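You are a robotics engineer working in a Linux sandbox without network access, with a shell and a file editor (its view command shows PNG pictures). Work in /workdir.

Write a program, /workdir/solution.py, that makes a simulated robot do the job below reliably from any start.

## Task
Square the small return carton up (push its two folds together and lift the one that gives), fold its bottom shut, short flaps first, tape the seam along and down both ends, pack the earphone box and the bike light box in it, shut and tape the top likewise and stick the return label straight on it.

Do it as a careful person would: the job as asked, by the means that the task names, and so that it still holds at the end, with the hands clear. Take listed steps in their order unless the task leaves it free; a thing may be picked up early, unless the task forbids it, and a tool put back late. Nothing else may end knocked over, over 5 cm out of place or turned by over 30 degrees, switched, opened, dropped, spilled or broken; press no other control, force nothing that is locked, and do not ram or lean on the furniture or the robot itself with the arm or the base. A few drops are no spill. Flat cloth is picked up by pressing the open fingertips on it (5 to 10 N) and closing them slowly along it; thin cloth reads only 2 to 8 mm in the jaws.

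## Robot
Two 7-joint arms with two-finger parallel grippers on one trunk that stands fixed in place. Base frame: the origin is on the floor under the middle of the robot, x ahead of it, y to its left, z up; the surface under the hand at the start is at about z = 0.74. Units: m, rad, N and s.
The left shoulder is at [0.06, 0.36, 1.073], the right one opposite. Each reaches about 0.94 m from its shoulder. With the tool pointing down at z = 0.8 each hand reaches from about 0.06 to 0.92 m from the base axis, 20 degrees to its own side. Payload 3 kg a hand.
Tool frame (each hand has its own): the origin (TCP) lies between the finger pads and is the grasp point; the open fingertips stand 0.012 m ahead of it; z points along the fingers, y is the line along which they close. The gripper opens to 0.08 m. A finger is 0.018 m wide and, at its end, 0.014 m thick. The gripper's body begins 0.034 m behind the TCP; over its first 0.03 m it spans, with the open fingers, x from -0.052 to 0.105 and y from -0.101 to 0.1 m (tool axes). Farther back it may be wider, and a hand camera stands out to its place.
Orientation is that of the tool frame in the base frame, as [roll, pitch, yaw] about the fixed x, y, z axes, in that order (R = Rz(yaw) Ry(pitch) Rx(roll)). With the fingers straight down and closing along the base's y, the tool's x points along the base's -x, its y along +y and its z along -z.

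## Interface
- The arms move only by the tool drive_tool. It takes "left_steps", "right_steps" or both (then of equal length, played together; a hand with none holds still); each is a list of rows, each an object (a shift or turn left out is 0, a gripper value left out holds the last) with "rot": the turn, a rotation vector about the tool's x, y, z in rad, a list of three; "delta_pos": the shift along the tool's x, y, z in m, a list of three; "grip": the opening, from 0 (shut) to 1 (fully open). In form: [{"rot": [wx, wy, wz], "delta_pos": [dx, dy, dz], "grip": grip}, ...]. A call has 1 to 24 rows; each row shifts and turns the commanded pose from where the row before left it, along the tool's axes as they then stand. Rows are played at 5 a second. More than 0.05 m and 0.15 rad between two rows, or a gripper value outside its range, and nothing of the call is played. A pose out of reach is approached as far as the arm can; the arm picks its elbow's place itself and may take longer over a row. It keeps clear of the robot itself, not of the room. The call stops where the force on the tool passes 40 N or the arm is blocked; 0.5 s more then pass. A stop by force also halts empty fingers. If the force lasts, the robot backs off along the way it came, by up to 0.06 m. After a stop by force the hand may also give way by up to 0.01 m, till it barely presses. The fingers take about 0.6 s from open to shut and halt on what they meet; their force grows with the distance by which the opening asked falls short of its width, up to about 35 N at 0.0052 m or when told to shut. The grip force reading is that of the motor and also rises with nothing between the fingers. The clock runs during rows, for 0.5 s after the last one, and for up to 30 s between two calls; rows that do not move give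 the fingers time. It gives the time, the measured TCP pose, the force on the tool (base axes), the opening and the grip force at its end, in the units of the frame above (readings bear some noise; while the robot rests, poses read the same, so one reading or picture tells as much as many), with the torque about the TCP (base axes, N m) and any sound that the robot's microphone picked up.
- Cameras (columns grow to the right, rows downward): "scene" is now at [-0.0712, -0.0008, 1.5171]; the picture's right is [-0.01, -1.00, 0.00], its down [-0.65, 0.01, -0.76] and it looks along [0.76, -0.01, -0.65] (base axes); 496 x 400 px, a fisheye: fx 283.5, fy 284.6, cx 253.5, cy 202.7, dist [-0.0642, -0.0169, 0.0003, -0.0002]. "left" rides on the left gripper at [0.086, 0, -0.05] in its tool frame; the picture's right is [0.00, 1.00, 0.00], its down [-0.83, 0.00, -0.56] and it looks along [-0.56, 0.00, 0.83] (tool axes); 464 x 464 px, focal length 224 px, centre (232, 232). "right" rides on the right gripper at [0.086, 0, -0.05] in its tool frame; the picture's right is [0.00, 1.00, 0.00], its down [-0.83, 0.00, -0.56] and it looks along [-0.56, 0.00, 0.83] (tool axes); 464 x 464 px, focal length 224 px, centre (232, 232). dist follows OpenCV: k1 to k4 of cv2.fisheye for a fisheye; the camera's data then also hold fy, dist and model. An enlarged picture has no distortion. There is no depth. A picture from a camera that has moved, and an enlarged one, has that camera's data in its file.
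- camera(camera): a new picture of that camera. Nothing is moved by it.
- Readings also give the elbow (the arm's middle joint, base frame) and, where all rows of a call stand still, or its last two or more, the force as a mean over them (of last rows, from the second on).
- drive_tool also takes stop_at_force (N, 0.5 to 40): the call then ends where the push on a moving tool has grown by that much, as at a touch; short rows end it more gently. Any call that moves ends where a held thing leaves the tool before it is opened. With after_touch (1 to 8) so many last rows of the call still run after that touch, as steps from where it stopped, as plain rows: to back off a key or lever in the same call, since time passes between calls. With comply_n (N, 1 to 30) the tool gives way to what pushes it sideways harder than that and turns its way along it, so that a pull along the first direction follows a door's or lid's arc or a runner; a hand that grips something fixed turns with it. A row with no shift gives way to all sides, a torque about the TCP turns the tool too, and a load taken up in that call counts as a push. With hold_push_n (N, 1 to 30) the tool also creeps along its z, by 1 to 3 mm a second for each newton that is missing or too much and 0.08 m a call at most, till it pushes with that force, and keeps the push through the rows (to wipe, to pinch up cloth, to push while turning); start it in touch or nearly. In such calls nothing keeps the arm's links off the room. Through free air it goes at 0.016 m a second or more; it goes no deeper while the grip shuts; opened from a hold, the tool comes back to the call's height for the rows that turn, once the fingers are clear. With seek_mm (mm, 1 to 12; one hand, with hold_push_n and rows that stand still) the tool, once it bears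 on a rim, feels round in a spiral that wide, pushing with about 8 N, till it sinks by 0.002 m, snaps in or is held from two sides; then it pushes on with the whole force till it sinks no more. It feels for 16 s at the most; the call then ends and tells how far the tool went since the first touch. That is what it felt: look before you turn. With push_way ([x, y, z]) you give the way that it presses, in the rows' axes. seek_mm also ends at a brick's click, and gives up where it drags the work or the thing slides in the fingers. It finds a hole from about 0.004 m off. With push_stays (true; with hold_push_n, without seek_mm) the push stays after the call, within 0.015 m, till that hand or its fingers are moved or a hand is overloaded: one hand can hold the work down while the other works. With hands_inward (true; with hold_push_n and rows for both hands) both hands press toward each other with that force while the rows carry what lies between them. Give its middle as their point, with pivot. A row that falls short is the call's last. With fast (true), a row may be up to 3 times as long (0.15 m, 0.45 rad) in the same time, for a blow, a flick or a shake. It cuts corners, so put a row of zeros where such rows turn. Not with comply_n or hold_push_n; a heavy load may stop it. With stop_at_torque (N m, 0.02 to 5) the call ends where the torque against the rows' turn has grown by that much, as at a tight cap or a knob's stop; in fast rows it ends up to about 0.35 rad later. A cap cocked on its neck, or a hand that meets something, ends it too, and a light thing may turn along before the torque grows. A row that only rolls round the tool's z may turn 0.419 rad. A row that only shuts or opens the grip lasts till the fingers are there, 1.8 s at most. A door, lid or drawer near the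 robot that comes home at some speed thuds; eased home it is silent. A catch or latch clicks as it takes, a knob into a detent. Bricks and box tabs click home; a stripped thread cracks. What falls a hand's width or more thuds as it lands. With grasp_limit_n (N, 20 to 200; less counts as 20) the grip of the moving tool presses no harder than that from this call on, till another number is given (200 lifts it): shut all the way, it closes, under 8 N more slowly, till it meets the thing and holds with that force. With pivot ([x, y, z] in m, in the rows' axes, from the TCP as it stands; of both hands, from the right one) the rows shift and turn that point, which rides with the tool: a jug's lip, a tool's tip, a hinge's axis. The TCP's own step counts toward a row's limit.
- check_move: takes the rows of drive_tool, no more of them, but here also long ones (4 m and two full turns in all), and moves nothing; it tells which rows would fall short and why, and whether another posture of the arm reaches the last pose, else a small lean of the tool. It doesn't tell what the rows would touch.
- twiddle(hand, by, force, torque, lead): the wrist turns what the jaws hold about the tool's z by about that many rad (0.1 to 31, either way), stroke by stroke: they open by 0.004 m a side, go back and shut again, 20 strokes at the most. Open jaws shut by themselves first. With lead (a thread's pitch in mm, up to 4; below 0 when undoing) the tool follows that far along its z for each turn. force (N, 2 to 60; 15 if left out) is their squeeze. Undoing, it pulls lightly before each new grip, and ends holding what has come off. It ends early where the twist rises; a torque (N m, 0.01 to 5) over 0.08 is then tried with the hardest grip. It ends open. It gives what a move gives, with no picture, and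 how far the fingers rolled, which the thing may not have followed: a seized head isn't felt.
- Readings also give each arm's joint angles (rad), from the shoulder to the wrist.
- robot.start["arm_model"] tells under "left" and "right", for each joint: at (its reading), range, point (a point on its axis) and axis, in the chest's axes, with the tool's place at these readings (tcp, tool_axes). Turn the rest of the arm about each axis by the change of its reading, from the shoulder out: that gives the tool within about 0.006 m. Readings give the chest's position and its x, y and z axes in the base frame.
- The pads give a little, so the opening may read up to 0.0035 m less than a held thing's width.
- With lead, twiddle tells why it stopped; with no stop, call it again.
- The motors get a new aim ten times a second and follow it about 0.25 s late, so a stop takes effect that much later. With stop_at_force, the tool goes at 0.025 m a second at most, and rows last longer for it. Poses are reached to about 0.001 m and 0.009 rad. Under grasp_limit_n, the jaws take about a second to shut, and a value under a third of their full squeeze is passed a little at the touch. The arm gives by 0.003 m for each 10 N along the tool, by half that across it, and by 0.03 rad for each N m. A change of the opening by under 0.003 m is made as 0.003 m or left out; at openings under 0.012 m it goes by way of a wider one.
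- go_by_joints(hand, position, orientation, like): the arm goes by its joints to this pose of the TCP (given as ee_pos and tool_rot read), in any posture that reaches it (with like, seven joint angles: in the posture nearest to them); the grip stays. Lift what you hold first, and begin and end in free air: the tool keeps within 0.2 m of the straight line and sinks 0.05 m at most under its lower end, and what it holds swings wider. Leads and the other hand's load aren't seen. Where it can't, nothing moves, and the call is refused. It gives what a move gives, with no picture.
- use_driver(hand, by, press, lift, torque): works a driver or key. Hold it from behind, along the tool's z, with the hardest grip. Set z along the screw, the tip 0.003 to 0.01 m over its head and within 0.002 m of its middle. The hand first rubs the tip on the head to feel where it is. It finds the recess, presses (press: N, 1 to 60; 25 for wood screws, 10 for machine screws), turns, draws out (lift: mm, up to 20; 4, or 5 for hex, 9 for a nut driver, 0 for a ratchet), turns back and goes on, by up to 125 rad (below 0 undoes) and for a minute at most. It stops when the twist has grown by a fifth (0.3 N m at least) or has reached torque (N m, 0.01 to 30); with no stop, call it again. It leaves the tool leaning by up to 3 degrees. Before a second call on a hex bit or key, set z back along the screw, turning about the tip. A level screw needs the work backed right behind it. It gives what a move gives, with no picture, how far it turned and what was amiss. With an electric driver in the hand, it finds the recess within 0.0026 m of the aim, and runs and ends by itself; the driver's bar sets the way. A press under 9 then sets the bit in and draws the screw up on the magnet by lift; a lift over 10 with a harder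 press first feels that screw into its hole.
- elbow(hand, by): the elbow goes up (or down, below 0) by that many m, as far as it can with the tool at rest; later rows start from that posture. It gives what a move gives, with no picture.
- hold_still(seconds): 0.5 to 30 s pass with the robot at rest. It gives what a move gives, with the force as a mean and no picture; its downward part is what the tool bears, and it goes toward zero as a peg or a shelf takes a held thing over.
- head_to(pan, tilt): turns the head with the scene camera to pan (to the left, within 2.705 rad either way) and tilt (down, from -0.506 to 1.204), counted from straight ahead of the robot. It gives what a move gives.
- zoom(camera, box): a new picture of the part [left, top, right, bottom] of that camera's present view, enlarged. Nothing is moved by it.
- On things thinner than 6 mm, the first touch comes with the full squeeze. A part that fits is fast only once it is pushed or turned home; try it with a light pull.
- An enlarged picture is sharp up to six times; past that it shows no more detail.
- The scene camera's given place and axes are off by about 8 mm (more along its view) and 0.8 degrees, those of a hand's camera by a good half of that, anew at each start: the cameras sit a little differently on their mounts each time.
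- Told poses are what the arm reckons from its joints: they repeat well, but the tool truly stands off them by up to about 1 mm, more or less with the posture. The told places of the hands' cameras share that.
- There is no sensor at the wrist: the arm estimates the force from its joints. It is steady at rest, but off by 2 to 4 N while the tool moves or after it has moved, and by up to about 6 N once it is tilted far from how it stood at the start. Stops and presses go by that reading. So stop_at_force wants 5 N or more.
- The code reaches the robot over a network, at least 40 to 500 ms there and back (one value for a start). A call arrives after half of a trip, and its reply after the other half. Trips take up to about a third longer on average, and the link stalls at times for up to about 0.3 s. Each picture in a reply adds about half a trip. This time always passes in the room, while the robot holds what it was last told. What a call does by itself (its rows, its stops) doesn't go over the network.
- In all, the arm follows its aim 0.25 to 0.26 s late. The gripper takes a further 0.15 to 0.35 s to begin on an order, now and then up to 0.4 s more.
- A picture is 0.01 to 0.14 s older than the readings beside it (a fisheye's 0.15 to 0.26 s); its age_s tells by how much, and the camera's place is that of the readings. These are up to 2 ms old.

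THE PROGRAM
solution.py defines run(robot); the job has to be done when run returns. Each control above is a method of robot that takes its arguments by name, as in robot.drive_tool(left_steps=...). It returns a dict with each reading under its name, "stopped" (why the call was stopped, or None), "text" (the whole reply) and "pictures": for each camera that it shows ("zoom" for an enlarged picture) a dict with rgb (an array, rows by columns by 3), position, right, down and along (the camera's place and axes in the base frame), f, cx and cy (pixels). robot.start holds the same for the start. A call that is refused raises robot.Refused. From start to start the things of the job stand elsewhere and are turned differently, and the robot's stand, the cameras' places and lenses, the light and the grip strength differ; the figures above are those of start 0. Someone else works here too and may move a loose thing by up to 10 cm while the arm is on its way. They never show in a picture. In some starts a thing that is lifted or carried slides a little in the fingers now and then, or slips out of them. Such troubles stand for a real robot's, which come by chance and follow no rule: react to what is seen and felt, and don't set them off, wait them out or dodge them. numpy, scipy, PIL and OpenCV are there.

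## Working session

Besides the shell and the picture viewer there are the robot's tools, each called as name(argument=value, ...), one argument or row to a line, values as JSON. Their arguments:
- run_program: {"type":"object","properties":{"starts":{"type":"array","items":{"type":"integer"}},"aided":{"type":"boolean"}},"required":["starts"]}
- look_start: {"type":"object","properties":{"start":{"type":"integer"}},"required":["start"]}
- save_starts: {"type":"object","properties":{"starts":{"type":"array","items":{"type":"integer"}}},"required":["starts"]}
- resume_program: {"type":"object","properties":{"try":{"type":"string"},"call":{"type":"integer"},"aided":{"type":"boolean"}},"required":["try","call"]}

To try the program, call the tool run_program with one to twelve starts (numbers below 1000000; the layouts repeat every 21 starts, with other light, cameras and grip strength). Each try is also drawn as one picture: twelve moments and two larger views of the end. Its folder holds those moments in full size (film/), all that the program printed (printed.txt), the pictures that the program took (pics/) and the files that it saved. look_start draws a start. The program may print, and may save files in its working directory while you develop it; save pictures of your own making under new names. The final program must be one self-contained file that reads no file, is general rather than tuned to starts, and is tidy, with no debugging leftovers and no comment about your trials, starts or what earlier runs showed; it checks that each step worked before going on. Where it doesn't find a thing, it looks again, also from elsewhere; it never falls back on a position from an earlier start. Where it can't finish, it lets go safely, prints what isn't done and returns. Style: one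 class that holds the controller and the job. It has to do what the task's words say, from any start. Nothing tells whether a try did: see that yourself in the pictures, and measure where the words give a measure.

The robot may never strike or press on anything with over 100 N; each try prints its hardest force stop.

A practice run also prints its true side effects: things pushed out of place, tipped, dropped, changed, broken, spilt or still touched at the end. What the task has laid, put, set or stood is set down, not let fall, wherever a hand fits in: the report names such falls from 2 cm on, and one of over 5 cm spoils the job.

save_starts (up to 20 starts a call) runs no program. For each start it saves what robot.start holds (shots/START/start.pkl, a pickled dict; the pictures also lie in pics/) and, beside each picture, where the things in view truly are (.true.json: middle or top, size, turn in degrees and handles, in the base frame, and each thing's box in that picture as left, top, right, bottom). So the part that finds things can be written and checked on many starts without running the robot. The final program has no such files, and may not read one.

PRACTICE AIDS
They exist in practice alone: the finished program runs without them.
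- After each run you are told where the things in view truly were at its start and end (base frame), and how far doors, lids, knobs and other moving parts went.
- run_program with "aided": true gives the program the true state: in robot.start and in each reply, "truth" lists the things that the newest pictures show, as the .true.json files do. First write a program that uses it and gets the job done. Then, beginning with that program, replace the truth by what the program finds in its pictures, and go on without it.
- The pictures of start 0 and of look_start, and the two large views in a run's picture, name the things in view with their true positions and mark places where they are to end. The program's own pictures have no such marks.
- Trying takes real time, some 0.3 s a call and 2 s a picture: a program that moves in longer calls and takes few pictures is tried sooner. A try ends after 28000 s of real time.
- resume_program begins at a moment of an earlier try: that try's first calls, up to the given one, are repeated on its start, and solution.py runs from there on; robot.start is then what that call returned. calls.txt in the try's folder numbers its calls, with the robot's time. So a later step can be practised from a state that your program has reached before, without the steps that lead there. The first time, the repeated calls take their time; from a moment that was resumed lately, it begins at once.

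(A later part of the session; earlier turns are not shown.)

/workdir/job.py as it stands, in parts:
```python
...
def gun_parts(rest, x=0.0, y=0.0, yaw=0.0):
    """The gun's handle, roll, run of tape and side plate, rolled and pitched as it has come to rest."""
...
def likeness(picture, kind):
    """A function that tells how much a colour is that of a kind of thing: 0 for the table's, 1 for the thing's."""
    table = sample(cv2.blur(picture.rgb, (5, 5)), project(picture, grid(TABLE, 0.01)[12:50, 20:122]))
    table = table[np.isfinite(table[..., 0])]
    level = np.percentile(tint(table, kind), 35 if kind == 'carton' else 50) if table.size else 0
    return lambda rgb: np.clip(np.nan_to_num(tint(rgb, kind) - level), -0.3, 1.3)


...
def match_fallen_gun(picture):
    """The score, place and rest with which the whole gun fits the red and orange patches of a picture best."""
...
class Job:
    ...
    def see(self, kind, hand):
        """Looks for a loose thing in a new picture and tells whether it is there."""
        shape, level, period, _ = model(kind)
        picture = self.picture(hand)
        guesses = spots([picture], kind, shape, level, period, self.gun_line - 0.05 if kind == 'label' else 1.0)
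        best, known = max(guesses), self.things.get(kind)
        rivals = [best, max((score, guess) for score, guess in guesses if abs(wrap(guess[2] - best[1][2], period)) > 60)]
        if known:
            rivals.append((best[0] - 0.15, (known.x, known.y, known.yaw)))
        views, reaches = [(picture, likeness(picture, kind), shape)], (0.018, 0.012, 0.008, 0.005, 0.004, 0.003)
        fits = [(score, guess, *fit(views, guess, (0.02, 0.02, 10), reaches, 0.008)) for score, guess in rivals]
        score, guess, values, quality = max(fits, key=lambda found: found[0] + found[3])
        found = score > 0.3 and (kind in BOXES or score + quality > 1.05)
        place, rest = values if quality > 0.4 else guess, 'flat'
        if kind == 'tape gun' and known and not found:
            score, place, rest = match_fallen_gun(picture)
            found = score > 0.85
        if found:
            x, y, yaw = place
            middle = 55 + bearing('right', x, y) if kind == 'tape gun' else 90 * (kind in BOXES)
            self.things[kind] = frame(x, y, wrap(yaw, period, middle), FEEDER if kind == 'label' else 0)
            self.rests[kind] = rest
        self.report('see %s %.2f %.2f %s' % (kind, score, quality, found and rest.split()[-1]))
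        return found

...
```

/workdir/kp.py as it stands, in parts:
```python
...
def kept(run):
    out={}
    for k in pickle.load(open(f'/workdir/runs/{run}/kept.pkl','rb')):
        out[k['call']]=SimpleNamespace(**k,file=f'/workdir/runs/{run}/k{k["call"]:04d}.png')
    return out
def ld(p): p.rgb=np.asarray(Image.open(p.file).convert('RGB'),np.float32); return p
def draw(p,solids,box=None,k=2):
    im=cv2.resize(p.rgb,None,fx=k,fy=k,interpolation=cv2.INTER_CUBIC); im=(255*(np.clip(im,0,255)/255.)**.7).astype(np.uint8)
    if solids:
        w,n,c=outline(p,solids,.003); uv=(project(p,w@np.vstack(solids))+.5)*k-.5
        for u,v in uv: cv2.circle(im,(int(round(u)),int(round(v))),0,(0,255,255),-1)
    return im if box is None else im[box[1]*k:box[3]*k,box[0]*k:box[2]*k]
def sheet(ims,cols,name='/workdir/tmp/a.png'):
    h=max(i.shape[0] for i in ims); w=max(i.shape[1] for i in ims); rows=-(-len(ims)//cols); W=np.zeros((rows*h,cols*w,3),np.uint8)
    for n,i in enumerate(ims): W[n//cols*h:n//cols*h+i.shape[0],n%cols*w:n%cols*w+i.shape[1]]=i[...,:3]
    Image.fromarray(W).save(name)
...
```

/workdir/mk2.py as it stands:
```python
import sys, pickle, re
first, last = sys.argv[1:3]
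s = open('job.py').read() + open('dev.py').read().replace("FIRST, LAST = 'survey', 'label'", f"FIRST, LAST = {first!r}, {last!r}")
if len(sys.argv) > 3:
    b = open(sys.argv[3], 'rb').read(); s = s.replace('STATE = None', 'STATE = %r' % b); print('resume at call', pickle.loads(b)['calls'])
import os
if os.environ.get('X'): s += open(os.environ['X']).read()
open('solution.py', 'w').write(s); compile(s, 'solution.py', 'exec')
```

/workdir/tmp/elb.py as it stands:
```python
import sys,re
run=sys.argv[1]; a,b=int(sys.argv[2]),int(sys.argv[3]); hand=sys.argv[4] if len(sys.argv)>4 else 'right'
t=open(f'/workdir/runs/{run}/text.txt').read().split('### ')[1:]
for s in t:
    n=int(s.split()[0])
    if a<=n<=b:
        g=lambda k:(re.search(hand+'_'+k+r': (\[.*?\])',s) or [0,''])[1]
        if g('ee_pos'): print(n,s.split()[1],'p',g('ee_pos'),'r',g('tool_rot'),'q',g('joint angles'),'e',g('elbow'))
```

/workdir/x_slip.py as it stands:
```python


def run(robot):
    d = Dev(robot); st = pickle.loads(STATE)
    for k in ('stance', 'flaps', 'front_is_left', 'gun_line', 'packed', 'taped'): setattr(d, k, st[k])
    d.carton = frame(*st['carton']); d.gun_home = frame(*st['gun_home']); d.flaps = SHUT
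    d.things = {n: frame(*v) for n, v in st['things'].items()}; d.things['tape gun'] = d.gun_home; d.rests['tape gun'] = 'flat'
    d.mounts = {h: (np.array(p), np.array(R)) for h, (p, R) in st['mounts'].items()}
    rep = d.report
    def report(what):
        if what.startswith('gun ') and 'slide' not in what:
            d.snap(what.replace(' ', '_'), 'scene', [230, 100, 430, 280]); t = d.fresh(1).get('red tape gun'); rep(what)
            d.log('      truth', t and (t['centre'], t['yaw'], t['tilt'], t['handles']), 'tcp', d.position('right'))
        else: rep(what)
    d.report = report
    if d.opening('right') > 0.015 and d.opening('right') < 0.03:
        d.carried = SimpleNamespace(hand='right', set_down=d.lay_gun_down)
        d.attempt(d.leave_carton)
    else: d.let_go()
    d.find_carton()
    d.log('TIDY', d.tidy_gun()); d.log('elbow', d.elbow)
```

```bash
cd /workdir; ls runs | tail -3; cat runs/069_start9/log.txt | sed -E 's/ +/ /g' | cut -c1-230; cat runs/069_start9/printed.txt | tail; ls runs/069_start9
```

```text
068_start7
068_start9
069_start9
 > park ('left', 'right') #6
 > view_carton (130,) #7
[444 #10] match 0.95 2.3 ('bottom up', (90, 90, 90, 90)):
[444 #10] found carton: (0.629 -0.001 -14.8) | bb=89.9 fb=90.3 lb=90 lw=87.5 rb=90 | d[-1.2 -2. ] -0.2
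 > search ('tape gun',) #10
[448 #14] see tape gun 1.11 0.16 back: (0.822 -0.193 50.6)
 > draw_gun_nearer #14
[458 #18] gun pressed: l e[-0.8 -0.2 0.1] F[ 1. 1. -0.] w79.9 r e[1. 0. 8.7] F[-5. -1. 14.] w59.9
 truth ([0.823, -0.199, 0.769], -129.0, 180, [[0.895, -0.138, 0.769]]) tcp [ 0.7898 -0.2176 0.81 ]
[463 #20] gun drawn: l e[-0.5 0. -0.1] F[2. 2. 2.] w79.9 r e[3.7 0.4 8.7] F[ 5. 2. 13.] w59.8
 truth ([0.675, -0.264, 0.769], -180.0, 180, [[0.768, -0.281, 0.77]]) tcp [ 0.6387 -0.2507 0.81 ]
 > search ('tape gun',) #21
[471 #24] see tape gun 0.89 0.36 back: (0.679 -0.263 0.2) d[-5.5 -2.8] -0.2 tilt 176 z 0.767
 > turn_gun_over #24
[480 #28] gun gripped by its end: l e[-0.4 -0.1 0.1] F[-0. -0. 2.] w79.9 r e[-0. -0.6 0.7] F[0. 1. 0.] w22.0 grip 17.7 0.1
 truth ([0.673, -0.265, 0.767], -179.0, 176, [[0.766, -0.281, 0.761]]) tcp [ 0.8064 -0.2803 0.7597]
[486 #30] gun hangs: l e[-0.2 -0. 0. ] F[ 1. -0. 0.] w79.9 r e[-0.6 -0.4 0.4] F[ 1. 1. -5.] w22.0
 truth ([0.756, -0.249, 0.91], -179.0, 106, [[0.781, -0.266, 1.001]]) tcp [ 0.7907 -0.2654 1.0504]
[495 #33] gun turned over: l e[-0.5 0.1 0.2] F[-1. 2. 2.] w79.9 r e[-1.6 -1.1 3.5] F[1. 1. 3.] w22.0
 truth ([0.712, -0.249, 0.77], 0.0, 1, [[0.618, -0.266, 0.768]]) tcp [ 0.5582 -0.2658 0.7725]
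 > search ('tape gun',) #35
[504 #38] see tape gun 0.63 1.00 flat: (0.711 -0.247 0.4)
 > slide_gun #38
[508 #40] see tape gun 0.66 1.00 flat: (0.711 -0.249 0.4) d[ 0.2 -0.2] -0.4 tilt 0 z 0.769
[512 #43] gun gripped: l e[-0.4 -0.1 0.1] F[0. 1. 1.] w79.9 r e[-1.3 -0.7 1.1] F[ 1. -1. 1.] w22.0 grip 35.7 0.0
 truth ([0.711, -0.249, 0.769], 0.0, 0, [[0.618, -0.267, 0.769]]) tcp [ 0.6585 -0.2665 0.7701]
[518 #45] gun slid: l e[-0.3 -0.1 0. ] F[-0. 2. 1.] w79.9 r e[-0.2 -0.9 -0.5] F[ 0. 0. -4.] w22.0
 truth ([0.719, -0.286, 0.769], 1.0, 0, [[0.626, -0.305, 0.769]]) tcp [ 0.6671 -0.304 0.7705]
 > search ('tape gun',) #47
[526 #51] see tape gun 0.62 1.00 flat: (0.719 -0.284 2.0)
TIDY True
elbow (-0.3929, 5)
calls.txt
film
film.png
k0009.png
k0010.png
k0014.png
k0024.png
k0038.png
k0040.png
k0051.png
kept.pkl
log.txt
pics
printed.txt
solution.py
text.txt
v0018_gun_pressed.png
v0020_gun_drawn.png
v0028_gun_gripped_by_its_end.png
v0030_gun_hangs.png
v0033_gun_turned_over.png
v0043_gun_gripped.png
v0045_gun_slid.png
```

```bash
cd /workdir; python3 - <<'E'
from kp import *
K=kept('069_start9'); p=ld(K[24]); sc,pl,rest=match_fallen_gun(p); print(sc,pl,rest)
like=likeness(p,'whole gun'); m=(like(cv2.blur(p.rgb,(3,3)))>.5)[...,None]*np.ones(3)*255
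ims=[draw(p,gun_parts(rest,*pl),(120,100,340,320)),cv2.resize(m.astype(np.uint8)[100:320,120:340],None,fx=2,fy=2)]
ims+=[cv2.resize(np.asarray(Image.open(f))[...,:3],(440,396)) for f in sorted(glob.glob('runs/069_start9/v*.png'))[:6]]
sheet(ims,4)
E
```

```text
0.8876185440967519 (np.float64(0.6785341318006932), np.float64(-0.263186843833202), np.float64(0.19138629719887498)) on its back
```

View /workdir/tmp/a.png

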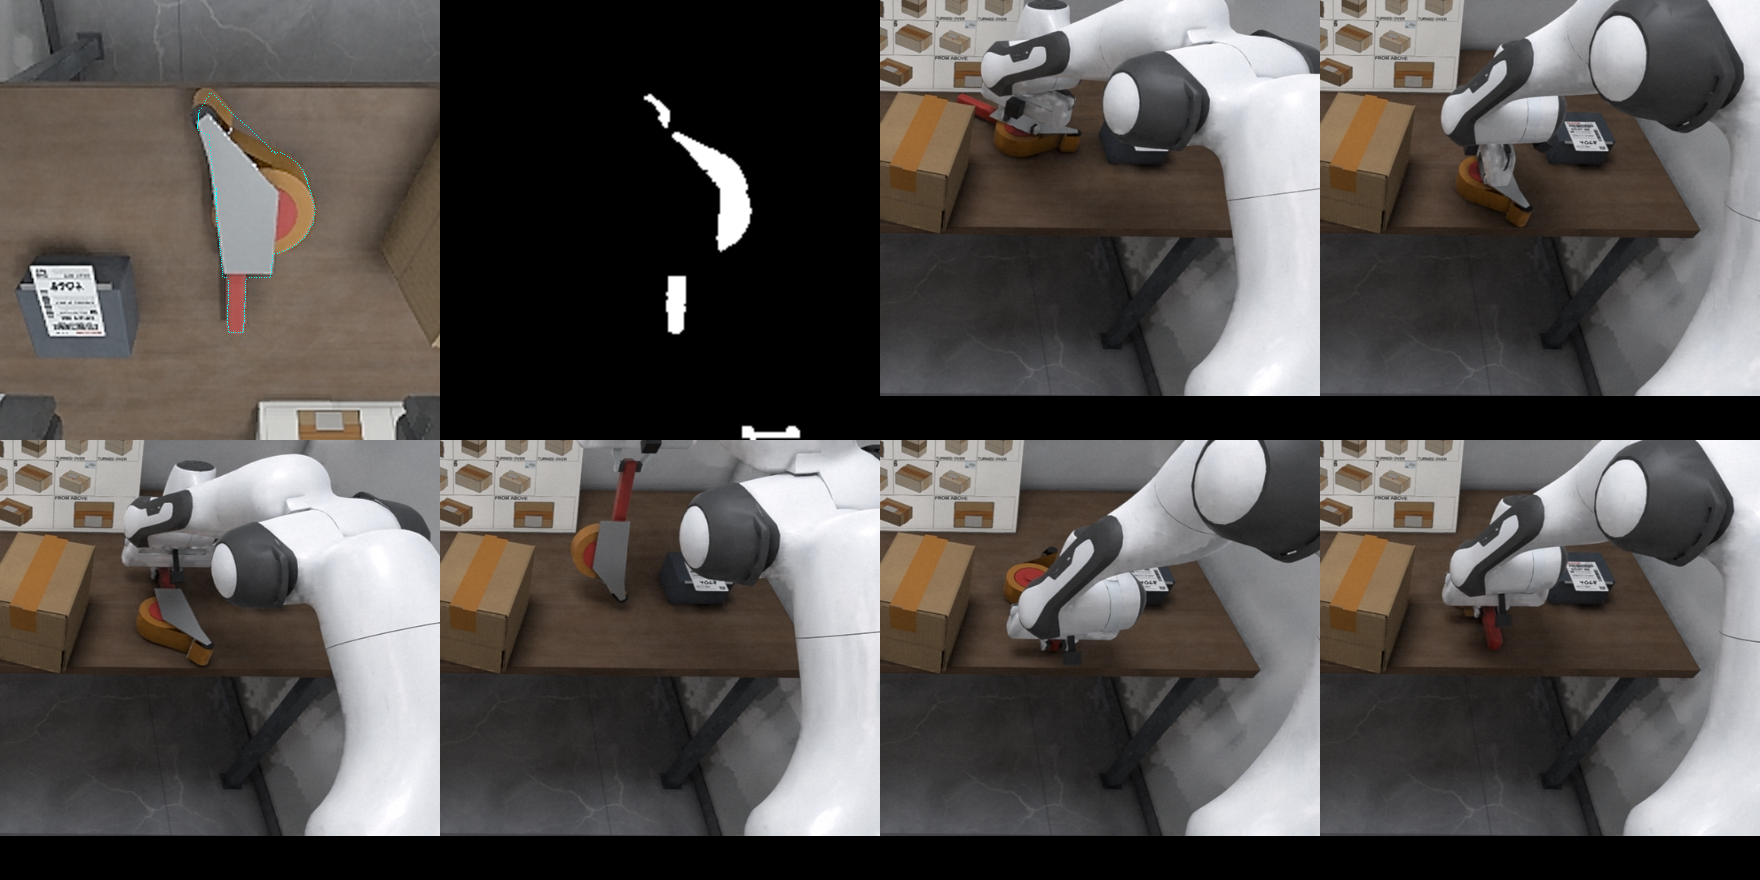

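resume_program(
  try="068_start9",
  call=204,
  aided=true,
)

```text
start 9: the program ran to its end; ended at 451 s after 15 calls; force stops 0; side effects: none; picture: runs/070_start9/film.png
truly, at the start (base frame, m): small return carton middle [0.695, 0.055, 0.742], turned -90.0 degrees; earphone box middle [0.585, 0.317, 0.757], turned 111.0 degrees; small return carton inside top [0.653, 0.055, 0.818], turned -90.0 degrees; bike light box middle [0.826, 0.333, 0.76], turned -40.0 degrees; return label middle [0.738, -0.475, 0.815], turned -90.0 degrees; small return carton back bottom flap middle [0.609, -0.095, 0.751], turned to 0.0 degrees (shut 90.0, open 0.0); red tape gun middle [0.719, -0.312, 0.769], turned 0.0 degrees; small return carton back wall middle [0.695, -0.095, 0.751], turned to 178.0 degrees (shut 90.0, open 0.0); small return carton left bottom flap middle [0.613, 0.09, 0.748], turned to 0.0 degrees (shut 90.0, open 0.0); small return carton left wall middle [0.695, 0.09, 0.748], turned to 2.0 degrees (shut 90.0, open 0.0); small return carton back top flap middle [0.781, -0.095, 0.751], turned to 0.0 degrees (shut 90.0, open 0.0); small return carton front bottom flap middle [0.609, 0.055, 0.742], turned to 0.0 degrees (shut 90.0, open 0.0); small return carton left top flap middle [0.777, 0.09, 0.748], turned to 0.0 degrees (shut 90.0, open 0.0); label feeder middle [0.771, -0.475, 0.777], turned -90.0 degrees; small return carton front top flap middle [0.781, 0.055, 0.742], turned to 0.0 degrees (shut 90.0, open 0.0)
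truly, at the end (base frame, m): small return carton middle [0.651, 0.073, 0.864], turned 165.0 degrees; earphone box middle [0.63, 0.445, 0.757], turned -180.0 degrees; small return carton inside top [0.632, -0.001, 0.906], turned 165.0 degrees; bike light box middle [0.76, 0.445, 0.76], turned 0.0 degrees; return label middle [0.738, -0.475, 0.815], turned -90.0 degrees; small return carton front bottom flap middle [0.642, 0.036, 0.912], turned to 90.3 degrees (shut 90.0, open 0.0); small return carton right bottom flap middle [0.557, 0.017, 0.908], turned to 90.0 degrees (shut 90.0, open 0.0); small return carton back bottom flap middle [0.616, -0.037, 0.912], turned to 89.9 degrees (shut 90.0, open 0.0); small return carton right wall middle [0.52, 0.028, 0.864], turned to 87.5 degrees (shut 90.0, open 0.0); small return carton left bottom flap middle [0.7, -0.018, 0.908], turned to 90.0 degrees (shut 90.0, open 0.0); small return carton back wall middle [0.606, -0.074, 0.864], turned to 92.5 degrees (shut 90.0, open 0.0); small return carton left wall middle [0.737, -0.029, 0.864], turned to 87.5 degrees (shut 90.0, open 0.0); small return carton front top flap middle [0.651, 0.072, 0.778], turned to 1.3 degrees (shut 90.0, open 0.0); small return carton right top flap middle [0.521, 0.029, 0.782], turned to 0.0 degrees (shut 90.0, open 0.0); small return carton back top flap middle [0.606, -0.073, 0.778], turned to 0.3 degrees (shut 90.0, open 0.0)
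truly, parts that move: small return carton back bottom flap turns from 90 (shut) to 0 (open) degrees: 0 at the start, -2.2 to 90 on the way, 89.9 at the end; small return carton back wall turns from 90 (shut) to 0 (open) degrees: 178 at the start, 45 to 178 on the way, 92.5 at the end; small return carton left bottom flap turns from 90 (shut) to 0 (open) degrees: 0 at the start, -0.1 to 122.7 on the way, 90 at the end; small return carton left wall turns from 90 (shut) to 0 (open) degrees: 2 at the start, 2 to 135 on the way, 87.5 at the end; small return carton back top flap turns from 90 (shut) to 0 (open) degrees: 0 at the start, -0.6 to 0.3 on the way, 0.3 at the end; small return carton front bottom flap turns from 90 (shut) to 0 (open) degrees: 0 at the start, 0 to 90.3 on the way, 90.3 at the end; small return carton left top flap turns from 90 (shut) to 0 (open) degrees: 0 at the start, 0 to 0 on the way, -0 at the end; small return carton front top flap turns from 90 (shut) to 0 (open) degrees: 0 at the start, 0 to 3.5 on the way, 1.3 at the end
```

```bash
cd /workdir; cat runs/070_start9/log.txt | sed -E 's/ +/ /g' | cut -c1-200; python3 tmp/elb.py 070_start9 1 8
```

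```text
 > leave_carton #0
 !! 2 right hand out of reach, approached as far as the arm can: row 1
[430 #4] gun slide [ 1.4 -1.2 -7. ] 0.91:
[436 #6] gun back: l e[-0.1 -0. 0. ] F[-0. -1. 16.] w79.9 r e[-1.8 -0.2 0.1] F[ 1. 1. -2.] w22.0
 truth ([0.718, -0.285, 0.769], 1.0, 0, [[0.625, -0.304, 0.769]]) tcp [ 0.6657 -0.3029 0.7705]
 > park ('left', 'right') #8
 > view_carton (130,) #9
[447 #12] match 0.93 2.4 ('bottom up', (90, 90, 90, 90)):
[447 #12] found carton: (0.630 0.001 -14.7) | bb=89.9 fb=90.3 lb=90 lw=87.5 rb=90 | d[-0.9 -1.4] -0.3
 > search ('tape gun',) #12
[451 #15] see tape gun 0.64 1.00 flat: (0.718 -0.283 1.7)
TIDY True
elbow (-0.4, 13)
1 drive_tool p [0.5262, -0.1008, 1.1102] r [2.201, -0.923, 2.597] q [0.075, -0.122, 0.133, 2.346, 1.414, 1.19, 0.443] e [0.1019, -0.346, 1.3968]
2 elbow p [0.5261, -0.1008, 1.1103] r [2.201, -0.923, 2.599] q [0.075, -0.122, 0.133, 2.346, 1.415, 1.19, 0.443] e [0.1019, -0.346, 1.3968]
3 drive_tool p [0.709, -0.2671, 0.9577] r [2.206, -0.92, 2.59] q [-0.119, 0.602, -0.017, 1.714, 1.232, 1.408, 0.283] e [0.305, -0.3909, 1.2871]
5 drive_tool p [0.6657, -0.3029, 0.7705] r [-3.142, -0.023, -3.121] q [0.321, 0.686, -0.222, 1.939, 0.267, 0.567, -0.103] e [0.3149, -0.295, 1.2668]
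7 drive_tool p [0.666, -0.3031, 0.7687] r [-3.142, -0.023, -3.121] q [0.319, 0.691, -0.22, 1.936, 0.269, 0.565, -0.103] e [0.3159, -0.2949, 1.265]
8 drive_tool p [0.6663, -0.3034, 0.8596] r [3.142, -0.021, -3.122] q [0.354, 0.499, -0.271, 1.976, 0.199, 0.714, -0.058] e [0.275, -0.304, 1.312]
```

```bash
cd /workdir; sed -i 's/found = score > 0.85/found = score > 0.8/' job.py; X=x_slip.py python3 mk2.py tape1 tape1 runs/065_start3/after_tape1.pkl
```

```text
resume at call 296
```

resume_program(
  try="065_start3",
  call=267,
  aided=true,
)

```text
start 3: the program ran to its end; ended at 736 s after 75 calls; force stops 0; side effects: none; picture: runs/071_start3/film.png
truly, at the start (base frame, m): earphone box middle [0.612, 0.407, 0.757], turned 27.0 degrees; small return carton inside top [0.653, 0.105, 0.818], turned -90.0 degrees; bike light box middle [0.892, 0.083, 0.76], turned -93.0 degrees; return label middle [0.738, -0.425, 0.815], turned -90.0 degrees; red tape gun middle [0.719, -0.262, 0.769], turned 0.0 degrees; small return carton back bottom flap middle [0.609, -0.045, 0.751], turned to 0.0 degrees (shut 90.0, open 0.0); small return carton back wall middle [0.695, -0.045, 0.751], turned to 178.0 degrees (shut 90.0, open 0.0); small return carton left bottom flap middle [0.613, 0.14, 0.748], turned to 0.0 degrees (shut 90.0, open 0.0); small return carton back top flap middle [0.781, -0.045, 0.751], turned to 0.0 degrees (shut 90.0, open 0.0); small return carton front bottom flap middle [0.609, 0.105, 0.742], turned to 0.0 degrees (shut 90.0, open 0.0); label feeder middle [0.771, -0.425, 0.777], turned -90.0 degrees; small return carton left wall middle [0.695, 0.14, 0.748], turned to 2.0 degrees (shut 90.0, open 0.0); small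 return carton left top flap middle [0.777, 0.14, 0.748], turned to 0.0 degrees (shut 90.0, open 0.0); small return carton front top flap middle [0.781, 0.105, 0.742], turned to 0.0 degrees (shut 90.0, open 0.0)
truly, at the end (base frame, m): small return carton middle [0.676, 0.073, 0.864], turned 166.0 degrees; earphone box middle [0.63, 0.445, 0.757], turned 0.0 degrees; small return carton inside top [0.657, -0.001, 0.906], turned 166.0 degrees; bike light box middle [0.759, 0.446, 0.76], turned 0.0 degrees; return label middle [0.738, -0.425, 0.815], turned -90.0 degrees; small return carton right bottom flap middle [0.583, 0.016, 0.908], turned to 89.9 degrees (shut 90.0, open 0.0); small return carton back bottom flap middle [0.643, -0.038, 0.912], turned to 90.1 degrees (shut 90.0, open 0.0); small return carton back wall middle [0.634, -0.075, 0.864], turned to 91.9 degrees (shut 90.0, open 0.0); small return carton front bottom flap middle [0.667, 0.036, 0.912], turned to 90.2 degrees (shut 90.0, open 0.0); small return carton right wall middle [0.546, 0.027, 0.864], turned to 88.1 degrees (shut 90.0, open 0.0)
truly, parts that move: small return carton back bottom flap turns from 90 (shut) to 0 (open) degrees: 0 at the start, -2.2 to 90.3 on the way, 90.1 at the end; small return carton back wall turns from 90 (shut) to 0 (open) degrees: 178 at the start, 45 to 178 on the way, 91.9 at the end; small return carton left bottom flap turns from 90 (shut) to 0 (open) degrees: 0 at the start, -0.1 to 122 on the way, 89.9 at the end; small return carton back top flap turns from 90 (shut) to 0 (open) degrees: 0 at the start, -0.3 to 1.2 on the way, 1 at the end; small return carton front bottom flap turns from 90 (shut) to 0 (open) degrees: 0 at the start, -0.4 to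 90.2 on the way, 90.2 at the end; small return carton left wall turns from 90 (shut) to 0 (open) degrees: 2 at the start, 2 to 135 on the way, 88.1 at the end; small return carton left top flap turns from 90 (shut) to 0 (open) degrees: 0 at the start, 0 to 0 on the way, -0 at the end; small return carton front top flap turns from 90 (shut) to 0 (open) degrees: 0 at the start, 0 to 3.4 on the way, 1.6 at the end
Mishap: the right hand cannot reach its aim
Mishap: the right hand cannot reach its aim
Mishap: the right hand cannot reach its aim
Mishap: the right hand cannot reach its aim
Mishap: the right hand cannot reach its aim
Mishap: the right hand cannot reach its aim
Mishap: the right hand cannot reach its aim
The tape gun is not back in its place.
```

```bash
cd /workdir; cat runs/071_start3/log.txt | sed -E 's/ +/ /g' | cut -c1-200
```

```text
 > park ('left', 'right') #6
 > view_carton (130,) #7
[582 #10] match 0.90 1.6 ('bottom up', (90, 90, 90, 90)):
[582 #10] found carton: (0.655 -0.004 -16.0) | bb=90.1 fb=90.2 lb=89.9 lw=88.1 rb=89.9 | d[-0.8 -1.9] -0.3
 > search ('tape gun',) #10
[587 #14] see tape gun 1.03 0.29 back: (0.987 -0.128 90.6)
 > draw_gun_nearer #14
 !! 17 right hand out of reach, approached as far as the arm can: row 5 (row 5: the arm is stretched; short by 0.003 m and 0.0 rad)
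 !! 18 right hand out of reach, approached as far as the arm can: row 3 (row 3: the arm is stretched; short by 0.006 m and 0.0 rad)
 !! MISHAP the right hand cannot reach its aim ['draw_gun_nearer', 'go', 'move']
 > search ('tape gun',) #24
[614 #26] see tape gun 1.00 0.22 back: (0.993 -0.126 89.2)
 > draw_gun_nearer #26
 !! 29 right hand out of reach, approached as far as the arm can: row 5 (row 5: the arm is stretched; short by 0.009 m and 0.0 rad)
 !! 30 right hand out of reach, approached as far as the arm can: row 2 (row 2: the arm is stretched; short by 0.006 m and 0.0 rad)
 !! MISHAP the right hand cannot reach its aim ['draw_gun_nearer', 'go', 'move']
 > search ('tape gun',) #33
[636 #35] see tape gun 1.02 0.28 back: (0.998 -0.124 88.6)
 > draw_gun_nearer #35
 !! 38 right hand out of reach, approached as far as the arm can: row 5 (row 5: the arm is stretched; short by 0.016 m and 0.0 rad)
 !! MISHAP the right hand cannot reach its aim ['draw_gun_nearer', 'go', 'move']
 > search ('tape gun',) #41
[656 #43] see tape gun 1.02 0.16 back: (1.001 -0.122 89.0)
 > draw_gun_nearer #43
 !! 46 right hand out of reach, approached as far as the arm can: row 5 (row 5: the arm is stretched; short by 0.018 m and 0.0 rad)
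 !! MISHAP the right hand cannot reach its aim ['draw_gun_nearer', 'go', 'move']
 > search ('tape gun',) #49
[676 #51] see tape gun 1.00 0.20 back: (1.004 -0.121 89.1)
 > draw_gun_nearer #51
 !! 54 right hand out of reach, approached as far as the arm can: row 4 (row 4: the arm is stretched; short by 0.006 m and 0.0 rad)
 !! MISHAP the right hand cannot reach its aim ['draw_gun_nearer', 'go', 'move']
 > search ('tape gun',) #57
[695 #59] see tape gun 0.99 0.18 back: (1.006 -0.118 90.0)
 > draw_gun_nearer #59
 !! 62 right hand out of reach, approached as far as the arm can: row 4 (row 4: the arm is stretched; short by 0.008 m and 0.0 rad)
 !! MISHAP the right hand cannot reach its aim ['draw_gun_nearer', 'go', 'move']
 > search ('tape gun',) #65
[716 #67] see tape gun 0.99 0.15 back: (1.009 -0.117 90.6)
 > draw_gun_nearer #67
 !! 70 right hand out of reach, approached as far as the arm can: row 4 (row 4: the arm is stretched; short by 0.015 m and 0.0 rad)
 !! MISHAP the right hand cannot reach its aim ['draw_gun_nearer', 'go', 'move']
 > search ('tape gun',) #73
[736 #75] see tape gun 0.99 0.16 back: (1.012 -0.115 90.6)
TIDY False
elbow (-0.4121, 5)
```

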